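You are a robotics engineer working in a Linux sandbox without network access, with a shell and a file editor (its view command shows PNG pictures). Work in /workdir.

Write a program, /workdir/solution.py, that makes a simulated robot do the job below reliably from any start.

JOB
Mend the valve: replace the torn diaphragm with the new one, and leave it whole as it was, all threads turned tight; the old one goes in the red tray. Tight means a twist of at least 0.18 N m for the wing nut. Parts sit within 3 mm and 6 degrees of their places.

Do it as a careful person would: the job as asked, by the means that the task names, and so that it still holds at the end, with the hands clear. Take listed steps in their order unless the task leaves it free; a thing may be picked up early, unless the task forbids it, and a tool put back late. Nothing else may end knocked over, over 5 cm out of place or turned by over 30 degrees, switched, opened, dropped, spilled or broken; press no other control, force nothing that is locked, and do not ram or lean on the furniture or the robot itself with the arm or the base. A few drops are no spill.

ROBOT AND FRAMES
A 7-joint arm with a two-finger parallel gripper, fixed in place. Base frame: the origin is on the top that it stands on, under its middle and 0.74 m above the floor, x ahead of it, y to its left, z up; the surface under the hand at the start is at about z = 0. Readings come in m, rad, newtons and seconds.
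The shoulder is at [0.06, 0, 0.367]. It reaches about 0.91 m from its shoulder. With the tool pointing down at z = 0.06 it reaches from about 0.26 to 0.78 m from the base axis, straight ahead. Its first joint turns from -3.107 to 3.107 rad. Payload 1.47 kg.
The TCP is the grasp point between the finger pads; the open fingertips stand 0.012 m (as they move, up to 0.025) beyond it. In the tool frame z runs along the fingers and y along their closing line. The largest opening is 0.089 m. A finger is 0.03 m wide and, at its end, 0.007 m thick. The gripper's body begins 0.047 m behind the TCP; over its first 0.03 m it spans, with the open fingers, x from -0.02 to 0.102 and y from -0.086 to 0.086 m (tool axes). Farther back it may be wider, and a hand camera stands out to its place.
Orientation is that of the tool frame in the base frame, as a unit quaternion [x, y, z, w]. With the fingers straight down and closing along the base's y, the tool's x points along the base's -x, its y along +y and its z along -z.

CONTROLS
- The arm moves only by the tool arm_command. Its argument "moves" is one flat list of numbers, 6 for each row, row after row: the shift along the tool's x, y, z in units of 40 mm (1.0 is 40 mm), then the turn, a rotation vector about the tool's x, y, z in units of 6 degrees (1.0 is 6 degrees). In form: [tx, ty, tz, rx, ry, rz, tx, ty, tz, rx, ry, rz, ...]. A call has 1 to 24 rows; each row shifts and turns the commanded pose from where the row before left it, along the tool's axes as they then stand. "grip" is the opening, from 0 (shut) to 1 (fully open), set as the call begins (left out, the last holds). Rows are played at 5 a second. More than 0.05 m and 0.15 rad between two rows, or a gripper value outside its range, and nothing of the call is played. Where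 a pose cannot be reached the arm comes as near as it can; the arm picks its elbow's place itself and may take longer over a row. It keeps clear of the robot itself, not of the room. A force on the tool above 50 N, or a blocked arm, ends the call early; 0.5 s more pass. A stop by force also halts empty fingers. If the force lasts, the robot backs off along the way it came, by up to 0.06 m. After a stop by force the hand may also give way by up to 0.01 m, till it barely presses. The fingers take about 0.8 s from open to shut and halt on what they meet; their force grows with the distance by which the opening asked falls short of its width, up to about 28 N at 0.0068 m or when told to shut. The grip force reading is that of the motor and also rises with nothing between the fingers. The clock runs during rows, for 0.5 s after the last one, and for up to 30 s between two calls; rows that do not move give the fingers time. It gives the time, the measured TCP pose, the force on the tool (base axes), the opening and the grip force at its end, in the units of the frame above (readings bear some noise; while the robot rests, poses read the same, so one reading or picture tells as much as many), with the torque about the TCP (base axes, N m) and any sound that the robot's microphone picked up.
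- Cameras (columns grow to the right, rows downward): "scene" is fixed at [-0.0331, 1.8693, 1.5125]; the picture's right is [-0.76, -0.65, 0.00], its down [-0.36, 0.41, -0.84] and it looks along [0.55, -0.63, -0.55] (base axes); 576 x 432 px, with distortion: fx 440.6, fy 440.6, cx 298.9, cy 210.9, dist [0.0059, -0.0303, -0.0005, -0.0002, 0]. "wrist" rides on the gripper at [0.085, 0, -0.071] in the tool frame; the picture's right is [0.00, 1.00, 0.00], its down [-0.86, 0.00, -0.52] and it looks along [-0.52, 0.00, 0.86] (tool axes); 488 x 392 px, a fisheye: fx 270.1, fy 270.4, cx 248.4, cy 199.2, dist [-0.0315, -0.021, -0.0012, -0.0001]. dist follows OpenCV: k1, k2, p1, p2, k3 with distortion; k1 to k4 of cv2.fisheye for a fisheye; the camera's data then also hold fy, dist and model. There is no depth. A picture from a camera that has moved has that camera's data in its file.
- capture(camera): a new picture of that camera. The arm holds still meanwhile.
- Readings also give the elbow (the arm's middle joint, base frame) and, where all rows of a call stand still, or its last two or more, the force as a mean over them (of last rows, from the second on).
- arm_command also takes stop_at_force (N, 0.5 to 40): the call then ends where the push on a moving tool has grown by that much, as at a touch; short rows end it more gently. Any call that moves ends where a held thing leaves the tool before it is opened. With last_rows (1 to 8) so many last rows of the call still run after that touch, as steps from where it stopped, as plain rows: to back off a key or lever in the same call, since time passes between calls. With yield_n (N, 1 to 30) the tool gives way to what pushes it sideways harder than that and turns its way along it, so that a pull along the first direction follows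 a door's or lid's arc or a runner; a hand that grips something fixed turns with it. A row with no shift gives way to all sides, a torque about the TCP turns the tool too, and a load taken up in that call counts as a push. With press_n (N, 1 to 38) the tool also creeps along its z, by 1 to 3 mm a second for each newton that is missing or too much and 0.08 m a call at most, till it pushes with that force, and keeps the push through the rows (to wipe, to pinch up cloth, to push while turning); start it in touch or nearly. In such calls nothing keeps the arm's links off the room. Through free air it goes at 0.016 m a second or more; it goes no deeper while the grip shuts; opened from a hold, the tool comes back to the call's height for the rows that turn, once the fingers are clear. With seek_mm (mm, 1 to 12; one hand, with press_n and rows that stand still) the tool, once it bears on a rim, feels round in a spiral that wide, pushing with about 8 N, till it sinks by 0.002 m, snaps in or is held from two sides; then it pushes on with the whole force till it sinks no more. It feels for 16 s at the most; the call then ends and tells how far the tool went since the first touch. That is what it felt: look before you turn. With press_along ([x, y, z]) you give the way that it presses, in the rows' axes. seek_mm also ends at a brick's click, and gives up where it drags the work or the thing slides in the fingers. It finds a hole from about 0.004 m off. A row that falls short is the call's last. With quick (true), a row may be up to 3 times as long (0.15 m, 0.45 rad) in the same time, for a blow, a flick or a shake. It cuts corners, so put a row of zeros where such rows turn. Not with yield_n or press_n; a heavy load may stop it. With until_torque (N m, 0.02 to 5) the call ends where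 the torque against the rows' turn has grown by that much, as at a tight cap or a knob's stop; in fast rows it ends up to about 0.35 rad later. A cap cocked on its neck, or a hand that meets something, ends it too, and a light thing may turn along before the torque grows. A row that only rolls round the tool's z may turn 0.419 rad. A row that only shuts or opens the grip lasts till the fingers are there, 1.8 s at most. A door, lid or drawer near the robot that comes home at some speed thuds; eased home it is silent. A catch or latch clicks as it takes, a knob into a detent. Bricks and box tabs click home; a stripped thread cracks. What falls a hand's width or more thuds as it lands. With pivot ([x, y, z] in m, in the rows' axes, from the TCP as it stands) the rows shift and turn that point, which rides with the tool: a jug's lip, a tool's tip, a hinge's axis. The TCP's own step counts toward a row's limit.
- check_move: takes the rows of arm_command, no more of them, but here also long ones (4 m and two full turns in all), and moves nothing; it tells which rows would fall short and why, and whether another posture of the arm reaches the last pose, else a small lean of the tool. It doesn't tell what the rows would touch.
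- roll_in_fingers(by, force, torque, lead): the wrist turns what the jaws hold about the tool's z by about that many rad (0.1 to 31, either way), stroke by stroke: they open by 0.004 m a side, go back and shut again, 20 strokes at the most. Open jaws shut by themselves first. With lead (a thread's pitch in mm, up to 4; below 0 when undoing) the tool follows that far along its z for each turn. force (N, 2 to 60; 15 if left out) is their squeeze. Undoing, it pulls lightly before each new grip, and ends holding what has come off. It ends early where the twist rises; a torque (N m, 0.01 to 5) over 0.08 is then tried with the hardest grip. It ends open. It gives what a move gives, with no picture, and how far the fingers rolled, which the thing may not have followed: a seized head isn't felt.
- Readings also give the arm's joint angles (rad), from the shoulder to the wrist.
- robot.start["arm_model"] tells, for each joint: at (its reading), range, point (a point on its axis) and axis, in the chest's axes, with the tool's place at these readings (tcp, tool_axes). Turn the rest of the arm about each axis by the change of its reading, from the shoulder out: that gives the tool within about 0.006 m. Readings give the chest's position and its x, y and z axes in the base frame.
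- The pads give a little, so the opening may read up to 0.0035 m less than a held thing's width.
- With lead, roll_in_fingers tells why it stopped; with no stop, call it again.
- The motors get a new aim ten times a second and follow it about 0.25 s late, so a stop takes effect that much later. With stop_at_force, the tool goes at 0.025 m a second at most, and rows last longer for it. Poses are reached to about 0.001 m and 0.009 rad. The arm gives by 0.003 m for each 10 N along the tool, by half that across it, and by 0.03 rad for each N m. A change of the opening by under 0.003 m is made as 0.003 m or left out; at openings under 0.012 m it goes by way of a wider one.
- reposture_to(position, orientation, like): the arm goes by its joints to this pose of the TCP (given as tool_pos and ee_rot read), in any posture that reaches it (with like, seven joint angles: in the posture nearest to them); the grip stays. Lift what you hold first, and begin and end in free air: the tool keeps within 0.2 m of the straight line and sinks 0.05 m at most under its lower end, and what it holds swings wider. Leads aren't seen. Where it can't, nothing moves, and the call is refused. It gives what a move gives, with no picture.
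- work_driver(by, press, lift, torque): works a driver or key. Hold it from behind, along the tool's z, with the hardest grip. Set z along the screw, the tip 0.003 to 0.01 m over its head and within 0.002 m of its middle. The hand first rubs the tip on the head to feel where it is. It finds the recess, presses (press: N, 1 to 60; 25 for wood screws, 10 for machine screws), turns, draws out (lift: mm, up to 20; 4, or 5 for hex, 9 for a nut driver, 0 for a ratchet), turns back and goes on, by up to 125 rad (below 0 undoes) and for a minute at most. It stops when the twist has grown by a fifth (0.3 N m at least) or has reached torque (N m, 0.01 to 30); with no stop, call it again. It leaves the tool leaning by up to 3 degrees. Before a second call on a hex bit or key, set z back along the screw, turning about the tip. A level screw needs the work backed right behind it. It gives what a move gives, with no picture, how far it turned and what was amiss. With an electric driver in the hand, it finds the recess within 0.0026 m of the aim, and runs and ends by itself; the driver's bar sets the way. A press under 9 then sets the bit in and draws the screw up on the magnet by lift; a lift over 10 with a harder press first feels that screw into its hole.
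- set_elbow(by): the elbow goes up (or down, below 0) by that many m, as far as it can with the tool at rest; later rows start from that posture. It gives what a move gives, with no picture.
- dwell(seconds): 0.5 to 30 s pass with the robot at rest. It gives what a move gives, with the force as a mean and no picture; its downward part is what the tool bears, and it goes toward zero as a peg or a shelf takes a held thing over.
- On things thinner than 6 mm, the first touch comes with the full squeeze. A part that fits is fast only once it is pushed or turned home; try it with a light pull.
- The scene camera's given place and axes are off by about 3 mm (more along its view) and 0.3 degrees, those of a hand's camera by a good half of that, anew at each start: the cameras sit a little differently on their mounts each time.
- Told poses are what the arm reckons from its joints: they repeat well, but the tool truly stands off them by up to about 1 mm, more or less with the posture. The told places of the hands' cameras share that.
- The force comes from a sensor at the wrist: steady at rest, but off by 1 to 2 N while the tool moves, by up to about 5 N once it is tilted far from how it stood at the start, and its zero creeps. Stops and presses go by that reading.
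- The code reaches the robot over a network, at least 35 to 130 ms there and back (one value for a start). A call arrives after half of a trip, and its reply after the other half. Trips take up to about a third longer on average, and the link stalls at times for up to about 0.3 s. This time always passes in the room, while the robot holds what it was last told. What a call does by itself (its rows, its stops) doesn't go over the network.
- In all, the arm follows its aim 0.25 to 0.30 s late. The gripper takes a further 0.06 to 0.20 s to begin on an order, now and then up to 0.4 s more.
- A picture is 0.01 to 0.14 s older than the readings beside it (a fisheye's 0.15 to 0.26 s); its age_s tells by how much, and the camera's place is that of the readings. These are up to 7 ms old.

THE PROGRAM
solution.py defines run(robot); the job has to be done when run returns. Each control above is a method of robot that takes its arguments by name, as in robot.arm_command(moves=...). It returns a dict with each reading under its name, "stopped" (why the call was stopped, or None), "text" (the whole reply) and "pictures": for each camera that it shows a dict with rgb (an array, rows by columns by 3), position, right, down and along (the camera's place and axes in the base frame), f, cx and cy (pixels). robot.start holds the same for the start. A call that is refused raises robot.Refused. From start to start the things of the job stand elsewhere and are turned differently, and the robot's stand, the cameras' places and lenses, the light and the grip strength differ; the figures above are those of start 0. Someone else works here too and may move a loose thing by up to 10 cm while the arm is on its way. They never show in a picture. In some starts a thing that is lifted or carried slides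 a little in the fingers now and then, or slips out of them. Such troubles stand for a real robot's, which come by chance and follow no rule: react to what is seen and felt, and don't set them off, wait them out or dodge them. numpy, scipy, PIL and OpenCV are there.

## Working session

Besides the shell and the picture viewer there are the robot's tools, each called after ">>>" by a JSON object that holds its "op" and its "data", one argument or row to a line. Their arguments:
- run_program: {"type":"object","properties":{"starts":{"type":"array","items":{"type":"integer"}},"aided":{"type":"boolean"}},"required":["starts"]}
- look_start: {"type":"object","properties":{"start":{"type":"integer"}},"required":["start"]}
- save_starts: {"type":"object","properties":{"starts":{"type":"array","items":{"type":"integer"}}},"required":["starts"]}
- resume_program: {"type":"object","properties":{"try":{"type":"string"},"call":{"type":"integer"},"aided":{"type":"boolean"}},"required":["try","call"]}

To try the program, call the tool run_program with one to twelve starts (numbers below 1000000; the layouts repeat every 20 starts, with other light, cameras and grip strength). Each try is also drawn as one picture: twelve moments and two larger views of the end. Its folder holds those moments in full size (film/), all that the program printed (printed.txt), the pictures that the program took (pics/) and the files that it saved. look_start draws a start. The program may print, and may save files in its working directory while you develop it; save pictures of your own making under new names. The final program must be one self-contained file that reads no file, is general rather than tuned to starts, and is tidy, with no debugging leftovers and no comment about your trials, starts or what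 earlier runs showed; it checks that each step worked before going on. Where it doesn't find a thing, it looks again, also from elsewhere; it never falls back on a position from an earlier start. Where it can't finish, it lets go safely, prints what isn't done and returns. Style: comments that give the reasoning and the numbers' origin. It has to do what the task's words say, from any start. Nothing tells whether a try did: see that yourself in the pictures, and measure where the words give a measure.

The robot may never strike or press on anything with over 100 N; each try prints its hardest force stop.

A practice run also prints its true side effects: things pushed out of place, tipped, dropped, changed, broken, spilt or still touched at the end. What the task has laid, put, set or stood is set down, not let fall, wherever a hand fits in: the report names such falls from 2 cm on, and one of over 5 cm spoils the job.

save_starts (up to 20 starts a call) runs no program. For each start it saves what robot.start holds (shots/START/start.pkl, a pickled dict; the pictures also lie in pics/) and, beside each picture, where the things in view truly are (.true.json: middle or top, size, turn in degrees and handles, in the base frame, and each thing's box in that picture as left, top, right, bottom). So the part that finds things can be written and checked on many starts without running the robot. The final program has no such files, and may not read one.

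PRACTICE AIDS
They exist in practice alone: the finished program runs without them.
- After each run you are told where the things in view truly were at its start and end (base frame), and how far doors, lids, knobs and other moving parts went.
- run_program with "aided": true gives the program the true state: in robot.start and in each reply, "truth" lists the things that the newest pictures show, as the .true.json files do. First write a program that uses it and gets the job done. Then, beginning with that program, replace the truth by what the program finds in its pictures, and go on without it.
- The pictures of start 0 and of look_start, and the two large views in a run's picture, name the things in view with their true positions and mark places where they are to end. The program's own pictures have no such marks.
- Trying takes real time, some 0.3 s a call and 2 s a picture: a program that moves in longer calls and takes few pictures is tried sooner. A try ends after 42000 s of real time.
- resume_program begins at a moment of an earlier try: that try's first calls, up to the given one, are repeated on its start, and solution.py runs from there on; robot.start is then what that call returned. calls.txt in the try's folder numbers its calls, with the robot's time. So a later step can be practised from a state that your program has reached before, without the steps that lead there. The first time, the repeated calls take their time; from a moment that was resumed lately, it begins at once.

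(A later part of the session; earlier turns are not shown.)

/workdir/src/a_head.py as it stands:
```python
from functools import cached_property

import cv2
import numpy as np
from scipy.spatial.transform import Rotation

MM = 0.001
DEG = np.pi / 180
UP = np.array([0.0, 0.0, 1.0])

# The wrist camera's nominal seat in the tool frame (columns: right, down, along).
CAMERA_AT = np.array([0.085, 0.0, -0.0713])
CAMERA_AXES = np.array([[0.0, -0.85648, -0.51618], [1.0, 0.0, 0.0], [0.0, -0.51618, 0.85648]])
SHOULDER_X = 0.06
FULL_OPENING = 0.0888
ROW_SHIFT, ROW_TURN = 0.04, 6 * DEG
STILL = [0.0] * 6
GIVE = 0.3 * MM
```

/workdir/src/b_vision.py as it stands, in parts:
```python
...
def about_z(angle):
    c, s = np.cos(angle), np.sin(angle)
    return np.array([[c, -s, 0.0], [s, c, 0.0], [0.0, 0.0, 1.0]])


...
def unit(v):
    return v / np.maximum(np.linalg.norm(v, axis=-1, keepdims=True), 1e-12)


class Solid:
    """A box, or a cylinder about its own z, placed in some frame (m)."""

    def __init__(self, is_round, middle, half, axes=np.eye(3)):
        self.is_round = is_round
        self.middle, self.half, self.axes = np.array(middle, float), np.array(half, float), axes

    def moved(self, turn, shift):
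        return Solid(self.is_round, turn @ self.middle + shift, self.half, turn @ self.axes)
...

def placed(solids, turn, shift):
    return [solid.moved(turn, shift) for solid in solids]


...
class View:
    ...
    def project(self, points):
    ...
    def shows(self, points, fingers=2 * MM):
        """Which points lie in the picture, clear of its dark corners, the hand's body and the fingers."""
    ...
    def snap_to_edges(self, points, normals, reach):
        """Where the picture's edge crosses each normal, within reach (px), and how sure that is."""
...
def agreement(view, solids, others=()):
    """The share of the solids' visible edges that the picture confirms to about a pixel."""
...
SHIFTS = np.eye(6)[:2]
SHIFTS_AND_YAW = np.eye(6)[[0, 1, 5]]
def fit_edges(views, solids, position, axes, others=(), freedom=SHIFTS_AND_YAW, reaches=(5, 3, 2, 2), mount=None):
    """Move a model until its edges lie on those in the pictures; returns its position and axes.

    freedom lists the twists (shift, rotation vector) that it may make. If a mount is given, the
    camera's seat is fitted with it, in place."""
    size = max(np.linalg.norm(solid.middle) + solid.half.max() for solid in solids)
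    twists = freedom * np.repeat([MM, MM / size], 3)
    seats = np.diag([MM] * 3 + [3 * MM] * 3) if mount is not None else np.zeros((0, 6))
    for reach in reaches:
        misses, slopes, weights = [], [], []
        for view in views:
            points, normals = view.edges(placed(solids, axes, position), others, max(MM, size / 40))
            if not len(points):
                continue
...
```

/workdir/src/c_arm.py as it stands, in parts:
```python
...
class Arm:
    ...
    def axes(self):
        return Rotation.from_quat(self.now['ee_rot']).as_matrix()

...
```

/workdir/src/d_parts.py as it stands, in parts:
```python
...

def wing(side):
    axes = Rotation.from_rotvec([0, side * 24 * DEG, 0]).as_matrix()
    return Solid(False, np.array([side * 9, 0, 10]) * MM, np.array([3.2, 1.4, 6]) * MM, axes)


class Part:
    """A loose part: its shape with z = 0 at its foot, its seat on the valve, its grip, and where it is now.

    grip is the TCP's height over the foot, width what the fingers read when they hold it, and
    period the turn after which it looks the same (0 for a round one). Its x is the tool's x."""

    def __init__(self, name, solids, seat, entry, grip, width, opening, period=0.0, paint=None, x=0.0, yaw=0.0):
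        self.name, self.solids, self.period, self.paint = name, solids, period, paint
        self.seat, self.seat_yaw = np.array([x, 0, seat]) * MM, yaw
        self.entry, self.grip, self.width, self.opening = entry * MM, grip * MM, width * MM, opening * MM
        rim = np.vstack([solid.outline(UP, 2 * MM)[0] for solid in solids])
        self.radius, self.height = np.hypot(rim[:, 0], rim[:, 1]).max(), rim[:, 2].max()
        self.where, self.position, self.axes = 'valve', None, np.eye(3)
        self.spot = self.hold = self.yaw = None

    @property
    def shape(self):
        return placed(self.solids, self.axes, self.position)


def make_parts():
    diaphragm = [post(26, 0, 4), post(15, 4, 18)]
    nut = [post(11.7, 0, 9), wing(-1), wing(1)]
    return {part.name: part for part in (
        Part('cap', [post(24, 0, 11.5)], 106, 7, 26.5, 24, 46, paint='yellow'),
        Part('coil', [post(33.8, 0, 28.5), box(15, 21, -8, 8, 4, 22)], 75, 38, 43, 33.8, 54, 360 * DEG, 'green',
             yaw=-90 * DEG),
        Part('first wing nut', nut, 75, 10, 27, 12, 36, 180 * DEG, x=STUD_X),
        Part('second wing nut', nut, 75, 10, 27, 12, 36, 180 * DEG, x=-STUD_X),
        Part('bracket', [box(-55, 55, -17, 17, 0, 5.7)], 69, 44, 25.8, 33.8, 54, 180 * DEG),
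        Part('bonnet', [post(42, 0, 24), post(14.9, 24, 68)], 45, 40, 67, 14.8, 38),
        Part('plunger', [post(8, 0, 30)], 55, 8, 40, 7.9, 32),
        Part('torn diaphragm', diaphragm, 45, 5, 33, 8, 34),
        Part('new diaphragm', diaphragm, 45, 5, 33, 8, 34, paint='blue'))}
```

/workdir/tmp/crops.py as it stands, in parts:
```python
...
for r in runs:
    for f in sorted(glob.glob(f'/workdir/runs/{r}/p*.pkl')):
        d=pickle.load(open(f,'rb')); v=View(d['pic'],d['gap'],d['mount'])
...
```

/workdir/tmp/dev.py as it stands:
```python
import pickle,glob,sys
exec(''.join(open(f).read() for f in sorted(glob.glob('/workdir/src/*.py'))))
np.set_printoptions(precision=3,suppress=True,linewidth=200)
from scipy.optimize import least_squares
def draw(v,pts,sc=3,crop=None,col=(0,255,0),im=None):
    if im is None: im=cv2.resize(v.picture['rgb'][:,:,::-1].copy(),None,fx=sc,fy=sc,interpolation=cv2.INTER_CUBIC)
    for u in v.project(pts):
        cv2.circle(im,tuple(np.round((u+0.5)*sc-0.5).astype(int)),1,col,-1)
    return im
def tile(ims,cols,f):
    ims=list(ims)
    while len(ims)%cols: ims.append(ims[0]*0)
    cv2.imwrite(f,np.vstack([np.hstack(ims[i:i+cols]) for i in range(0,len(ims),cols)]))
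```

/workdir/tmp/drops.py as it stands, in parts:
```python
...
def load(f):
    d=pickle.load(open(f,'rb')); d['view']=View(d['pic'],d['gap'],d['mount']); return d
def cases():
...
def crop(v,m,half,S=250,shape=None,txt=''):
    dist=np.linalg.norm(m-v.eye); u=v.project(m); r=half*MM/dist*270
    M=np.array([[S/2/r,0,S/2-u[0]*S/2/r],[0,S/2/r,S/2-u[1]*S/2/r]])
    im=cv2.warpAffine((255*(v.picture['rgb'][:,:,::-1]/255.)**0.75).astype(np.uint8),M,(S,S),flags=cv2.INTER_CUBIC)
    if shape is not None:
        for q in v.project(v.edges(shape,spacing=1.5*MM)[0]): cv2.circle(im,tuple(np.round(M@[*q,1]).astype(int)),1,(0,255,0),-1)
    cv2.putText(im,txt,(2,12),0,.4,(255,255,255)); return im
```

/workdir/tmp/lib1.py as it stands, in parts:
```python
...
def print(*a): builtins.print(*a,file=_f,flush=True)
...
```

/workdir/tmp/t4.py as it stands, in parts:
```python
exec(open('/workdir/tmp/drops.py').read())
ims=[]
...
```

```bash
cd /workdir && cp -r src tmp/src_v1
python3 - <<'E'
s=open('/workdir/src/b_vision.py').read()
a=s.index('class Solid:'); b=s.index('def placed(')
new='''def dotted(start, end, spacing):
    """Points along a line, each with the line's direction."""
    count = max(2, int(np.linalg.norm(end - start) / spacing))
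    points = start + np.outer((np.arange(count) + 0.5) / count, end - start)
    return np.hstack([points, np.tile(unit(end - start), (count, 1))])


@lru_cache(maxsize=None)
def fixed_edges(section, half, spacing):
    """The edges of a solid that don't depend on where it is seen from."""
    if isinstance(section, tuple):
        low, high = (np.array([[*corner, z] for corner in section]) for z in (-half, half))
        lines = [*zip(low, high), *zip(low, np.roll(low, 1, 0)), *zip(high, np.roll(high, 1, 0))]
        return np.vstack([dotted(start, end, spacing) for start, end in lines])
    angle = np.linspace(0, 2 * np.pi, max(12, int(2 * np.pi * section / spacing)), endpoint=False)
    c, s, zero = np.cos(angle), np.sin(angle), 0 * angle
    return np.vstack([np.column_stack([section * c, section * s, zero + z, -s, c, zero]) for z in (-half, half)])


@lru_cache(maxsize=None)
def side_faces(section):
    """Outward normals and distances of the sides of an anticlockwise polygon."""
    corners = np.array(section)
    normals = unit((np.roll(corners, -1, 0) - corners)[:, ::-1] * [1, -1])
    return normals, (normals * corners).sum(1)


class Solid:
    """A cylinder or convex prism that runs from -half to half along its own z, placed in some frame (m).
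    Its section is a radius, or a tuple of corners."""

    def __init__(self, section, half, middle, axes=np.eye(3)):
        self.section, self.half, self.middle, self.axes = section, half, np.array(middle, float), axes
        self.is_round = not isinstance(section, tuple)

    def moved(self, turn, shift):
        return Solid(self.section, self.half, turn @ self.middle + shift, turn @ self.axes)

    def outline(self, eye, spacing):
        """Points on the edges that may show from the eye, with their tangents."""
        edges = [fixed_edges(self.section, self.half, round(spacing, 4))]
        if self.is_round:
            eye = (eye - self.middle) @ self.axes
            spread = np.arccos(min(1.0, self.section / max(np.hypot(eye[0], eye[1]), 1e-9)))
            for side in np.arctan2(eye[1], eye[0]) + np.array([-spread, spread]):
                top = np.array([self.section * np.cos(side), self.section * np.sin(side), self.half])
                edges.append(dotted(top * [1, 1, -1], top, spacing))
        edges = np.vstack(edges)
        return edges[:, :3] @ self.axes.T + self.middle, edges[:, 3:] @ self.axes.T

    def entry(self, eye, rays, grow=0.0):
        """At what multiple of each ray from the eye the solid begins; inf where it is missed."""
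        eye, rays = (eye - self.middle) @ self.axes, rays @ self.axes
        closing, room = np.outer(rays[:, 2], [1, -1]), self.half + grow - eye[2] * np.array([1, -1])
        if not self.is_round:
            normals, distances = side_faces(self.section)
            closing = np.hstack([closing, rays[:, :2] @ normals.T])
            room = np.r_[room, distances + grow - normals @ eye[:2]]
        crossing = room / np.where(closing == 0, 1e-12, closing)
        near, far = np.where(closing < 0, crossing, -np.inf).max(1), np.where(closing < 0, np.inf, crossing).min(1)
        if self.is_round:
            a, b = (rays[:, :2] ** 2).sum(1) + 1e-18, rays[:, :2] @ eye[:2]
            square = b * b - a * (eye[:2] @ eye[:2] - (self.section + grow) ** 2)
            root = np.sqrt(np.maximum(square, 0.0))
            near, far = np.where(square > 0, np.maximum(near, (-b - root) / a), np.inf), np.minimum(far, (root - b) / a)
        return np.where((near < far) & (far > 0), near, np.inf)

    def contains(self, points, grow=0.0):
        local = (points - self.middle) @ self.axes
        if self.is_round:
            beyond = np.hypot(local[:, 0], local[:, 1]) - self.section
        else:
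            normals, distances = side_faces(self.section)
            beyond = (local[:, :2] @ normals.T - distances).max(1)
        return np.maximum(beyond, np.abs(local[:, 2]) - self.half) < grow


# A solid with these axes runs along y, and its section is given in x and z.
ALONG_Y = np.array([[1.0, 0, 0], [0, 0, -1], [0, 1, 0]])


def box(x0, x1, y0, y1, z0, z1):
    """A box between the given faces (mm)."""
    x, y, z = np.abs([x1 - x0, y1 - y0, z1 - z0]) * MM / 2
    return Solid(((x, y), (-x, y), (-x, -y), (x, -y)), z, np.array([x0 + x1, y0 + y1, z0 + z1]) * MM / 2)


def post(diameter, z0, z1, x=0.0):
    """An upright cylinder (mm)."""
    return Solid(diameter * MM / 2, (z1 - z0) * MM / 2, np.array([x, 0, (z0 + z1) / 2]) * MM)


def pipe(diameter, y0, y1, z):
    """A cylinder that lies along y (mm)."""
    return Solid(diameter * MM / 2, abs(y1 - y0) * MM / 2, np.array([0, (y0 + y1) / 2, z]) * MM, ALONG_Y)


def plate(corners, thickness):
    """An upright plate with these corners in x and z (mm)."""
    return Solid(tuple((x * MM, z * MM) for x, z in corners), thickness * MM / 2, np.zeros(3), ALONG_Y)


def skin(solids, spacing=2 * MM):
    """Points along all the solids' edges, and along some sides of the round ones."""
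    eyes = np.array([[1.0, 1.0, 1.0], [1.0, -1.0, -1.0], [-1.0, 1.0, -1.0]])
    return np.vstack([solid.outline(solid.middle + eye, spacing)[0]
                      for solid in solids for eye in (eyes if solid.is_round else eyes[:1])])


'''
s=s[:a]+new+s[b:]
s=s.replace("size = max(np.linalg.norm(solid.middle) + solid.half.max() for solid in solids)","size = np.linalg.norm(skin(solids, 6 * MM), axis=1).max()")
open('/workdir/src/b_vision.py','w').write(s)
s=open('/workdir/src/a_head.py').read().replace('import cached_property','import cached_property, lru_cache'); open('/workdir/src/a_head.py','w').write(s)
s=open('/workdir/src/d_parts.py').read()
a=s.index('def wing('); b=s.index('class Part')
s=s[:a]+'''WING = plate([(5, 2), (10.5, 4.5), (14, 12.5), (13, 15.5), (10, 16), (5, 9)], 2.6)


'''+s[b:]
s=s.replace('wing(-1), wing(1)','WING, WING.moved(about_z(np.pi), np.zeros(3))')
open('/workdir/src/d_parts.py','w').write(s)
E
cat > tmp/fit3.py <<'E'
exec(open('/workdir/tmp/drops.py').read())
Rx=lambda a:Rotation.from_rotvec([a*DEG,0,0]).as_matrix()
def nut(d):
    w=plate([(d['x0'],d['z0']),(d['x1'],d['z1']),(d['x2'],d['z2']),(d['x3'],d['z3']),(d['x4'],d['z4']),(d['x5'],d['z5'])],d['t'])
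    return [post(d['d'],0,d['h']),post(d['b'],0,d['h']),w,w.moved(about_z(np.pi),np.zeros(3))]
def coil(d):
    return [post(d['d'],d['z0'],d['h']),post(d['b'],d['z0'],d['h']),box(14,d['bx'],-d['by'],d['by'],d['bz0'],d['bz1'])]+[box(d['bx'],d['px'],s*d['py0'],s*d['py1'],d['pz0'],d['pz1']) for s in(-1,1)]
M={'nut':(nut,dict(x0=5,z0=2,x1=10.5,z1=4.5,x2=14,z2=12.5,x3=13,z3=15.5,x4=10,z4=16,x5=5,z5=9,t=2.6,d=11.7,h=9,b=5.6)),
 'coil':(coil,dict(d=33.8,z0=0,h=29,b=16,bx=21,by=8,bz0=6,bz1=23,px=27,py0=3,py1=4.5,pz0=12,pz1=18)),
 'cap':(lambda d:[post(d['d'],0,d['h']),post(d['b'],0,8)],dict(d=24,h=11.5,b=15.5)),
 'bracket':(lambda d:[box(-d['x'],d['x'],-d['y'],d['y'],0,d['h']),post(d['b'],0,d['h'])]+[post(d['s'],0,d['h'],x) for x in(-43,43)],dict(x=55,y=17,h=5.7,b=15.5,s=6.5)),
 'bonnet':(lambda d:[post(d['d'],0,d['h']),post(d['t'],d['h'],d['H'])],dict(d=42,h=24,t=14.9,H=68)),
 'plunger':(lambda d:[post(d['d'],0,d['h'])],dict(d=8,h=30)),
 'new diaphragm':(lambda d:[post(d['d'],0,d['h']),post(d['s'],d['h'],d['m']),post(d['s'],d['m'],d['H']),post(d['b'],10,d['H'])],dict(d=26,h=4,s=15,m=12,H=18,b=8.5)),
}
M['torn diaphragm']=M['new diaphragm']
name=sys.argv[1]; fn,D=M[name]; keys=list(D)
# samples: (views, position, axes, free twists)
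S=[]
for r in ['018_start0','018_start13','018_start2','018_start4']:
    groups={}
    for f in sorted(glob.glob(f'/workdir/runs/{r}/p*.pkl'))[8:]:
        d=load(f); v=d['view']
        for k,p in d['parts'].items():
            if name in k and p['where']=='bench':
                m=p['position']+UP*0.008
                if v.shows(np.array([m]),10*MM)[0] and np.linalg.norm(m-v.eye)<0.24:
                    groups.setdefault((k,tuple(np.round(p['position'][:2]*50))),[[],p['position'],p['axes']])[0].append(v)
    S+=[[g[0][:10],g[1],g[2],SHIFTS_AND_YAW if name in('nut','coil','bracket') else SHIFTS] for g in groups.values() if len(g[0])>1]
for c in cases():
    t=c['t']
    if name not in c['name'] or t['centre'][2]>.019: continue
    m=np.array(t['centre']); vs=[d['view'] for d in c['ds']]; vs=[v for v in vs if v.shows(np.array([m]),10*MM)[0]]
    if len(vs)<2 or (name=='coil' and t['tilt']==90): continue
    sol=fn(D); best=(0,); mid=np.array([0.005*(name=='coil'),0,t['size'][2]/2])
    for yaw in np.arange(0,360,10)*DEG:
        A=about_z(yaw)@Rx(t['tilt']); p=m-A@mid
        a=sum(agreement(v,placed(sol,A,p)) for v in vs)
        if a>best[0]: best=(a,p,A)
    fr=np.eye(6)[[0,1,2,5]] if (name in('nut','coil','bracket') or t['tilt']%180) else SHIFTS
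    p,A=fit_edges(vs,sol,best[1],best[2],freedom=fr); S.append([vs,p,A,fr])
print(len(S),'samples',sum(len(s[0]) for s in S),'views')
x=np.array([D[k] for k in keys],float); x0=x.copy()
for it in range(7):
    sol=fn(dict(zip(keys,x))); H=np.eye(len(x))*2.0; g=-2.0*(x-x0)
    for s in S:
        s[1],s[2]=fit_edges(s[0],sol,s[1],s[2],freedom=s[3],reaches=(2,2)); J=[];R=[];W=[]
        for v in s[0]:
            shape=placed(sol,s[2],s[1]); P,N=v.edges(shape,spacing=MM)
            if len(P)<5: continue
            q,w=v.snap_to_edges(P,N,2.0); u=v.project(P); r=((q-u)*N).sum(1); cols=[]
            allp=np.vstack([o.outline(v.eye,MM)[0] for o in shape]); idx=np.array([np.argmin(((allp-p)**2).sum(1)) for p in P])
            for k in range(len(x)):
                for e in (1e-3,-1e-3):
                    xx=x.copy(); xx[k]+=e
                    a2=np.vstack([o.outline(v.eye,MM)[0] for o in placed(fn(dict(zip(keys,xx))),s[2],s[1])])
                    if len(a2)==len(allp): break
                cols.append(((v.project(a2[idx])-u)*N).sum(1)/e if len(a2)==len(allp) else 0*r)
            for t in s[3]*np.repeat([MM,.05],3): cols.append(((v.project(P+t[:3]+np.cross(t[3:],P-s[1]))-u)*N).sum(1))
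            J.append(np.column_stack(cols)); R.append(r); W.append(w/(1+(r/.6)**2))
        J,R,W=np.vstack(J),np.concatenate(R),np.concatenate(W); A=J.T@(J*W[:,None]); b=J.T@(W*R); n=len(x)
        K=A[:n,n:]@np.linalg.inv(A[n:,n:]+.1*np.eye(len(A)-n)); H+=A[:n,:n]-K@A[n:,:n]; g+=b[:n]-K@b[n:]
    x=x+np.linalg.solve(H,g)*1.3
sol=fn(dict(zip(keys,x)))
print(name,{k:round(float(v),1) for k,v in zip(keys,x)},'agree',np.array([np.mean([agreement(v,placed(sol,s[2],s[1])) for v in s[0]]) for s in S]).round(2))
ims=[crop(v,s[1]+s[2][:,2]*.008,40 if name in('coil','bonnet') else 22,200,placed(sol,s[2],s[1])) for s in S for v in s[0][:2]][-24:]
tile(ims,8,f'/workdir/tmp/f_{name[:3]}.png')
E
(for n in nut cap bonnet plunger; do python3 tmp/fit3.py $n; done) > tmp/o1.txt 2>&1 & (for n in coil bracket 'new diaphragm' 'torn diaphragm'; do python3 tmp/fit3.py "$n"; done) > tmp/o2.txt 2>&1; wait; cat tmp/o1.txt tmp/o2.txt
```

```text
15 samples 68 views
nut {'x0': 5.2, 'z0': 2.3, 'x1': 11.8, 'z1': 5.4, 'x2': 13.8, 'z2': 12.4, 'x3': 13.1, 'z3': 15.0, 'x4': 8.7, 'z4': 16.0, 'x5': 5.0, 'z5': 9.1, 't': 2.5, 'd': 11.5, 'h': 8.5, 'b': 4.8} agree [0.69 0.7  0.72 0.68 0.69 0.7  0.73 0.73 0.68 0.6  0.72 0.79 0.62 0.62 0.72]
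9 samples 48 views
cap {'d': 23.6, 'h': 11.3, 'b': 15.5} agree [0.77 0.75 0.77 0.76 0.88 0.84 0.87 0.87 0.84]
8 samples 29 views
bonnet {'d': 41.3, 'h': 23.7, 't': 14.5, 'H': 67.0} agree [0.82 0.73 0.84 0.74 0.79 0.77 0.75 0.73]
9 samples 34 views
plunger {'d': 7.5, 'h': 29.0} agree [0.75 0.79 0.78 0.82 0.72 0.74 0.78 0.78 0.76]
8 samples 38 views
coil {'d': 33.5, 'z0': 1.7, 'h': 28.8, 'b': 15.5, 'bx': 20.7, 'by': 7.5, 'bz0': 8.4, 'bz1': 21.4, 'px': 26.6, 'py0': 3.2, 'py1': 4.8, 'pz0': 13.0, 'pz1': 17.6} agree [0.77 0.78 0.83 0.7  0.83 0.91 0.85 0.9 ]
8 samples 34 views
bracket {'x': 54.9, 'y': 16.9, 'h': 5.3, 'b': 15.6, 's': 5.5} agree [0.82 0.83 0.82 0.79 0.88 0.8  0.86 0.79]
5 samples 17 views
new diaphragm {'d': 24.8, 'h': 1.8, 's': 14.6, 'm': 12.2, 'H': 16.8, 'b': 8.5} agree [0.44 0.66 0.61 0.67 0.64]
6 samples 20 views
torn diaphragm {'d': 24.7, 'h': 3.6, 's': 14.6, 'm': 12.0, 'H': 18.1, 'b': 8.1} agree [0.48 0.6  0.67 0.73 0.74 0.76]
```

```bash
cd /workdir && python3 -c "
import cv2,numpy as np
cv2.imwrite('tmp/a.png',np.vstack([cv2.imread('tmp/f_nut.png')[-400:],cv2.imread('tmp/f_new.png'),cv2.imread('tmp/f_tor.png')[-400:]]))"
```

```text
(no output)
```

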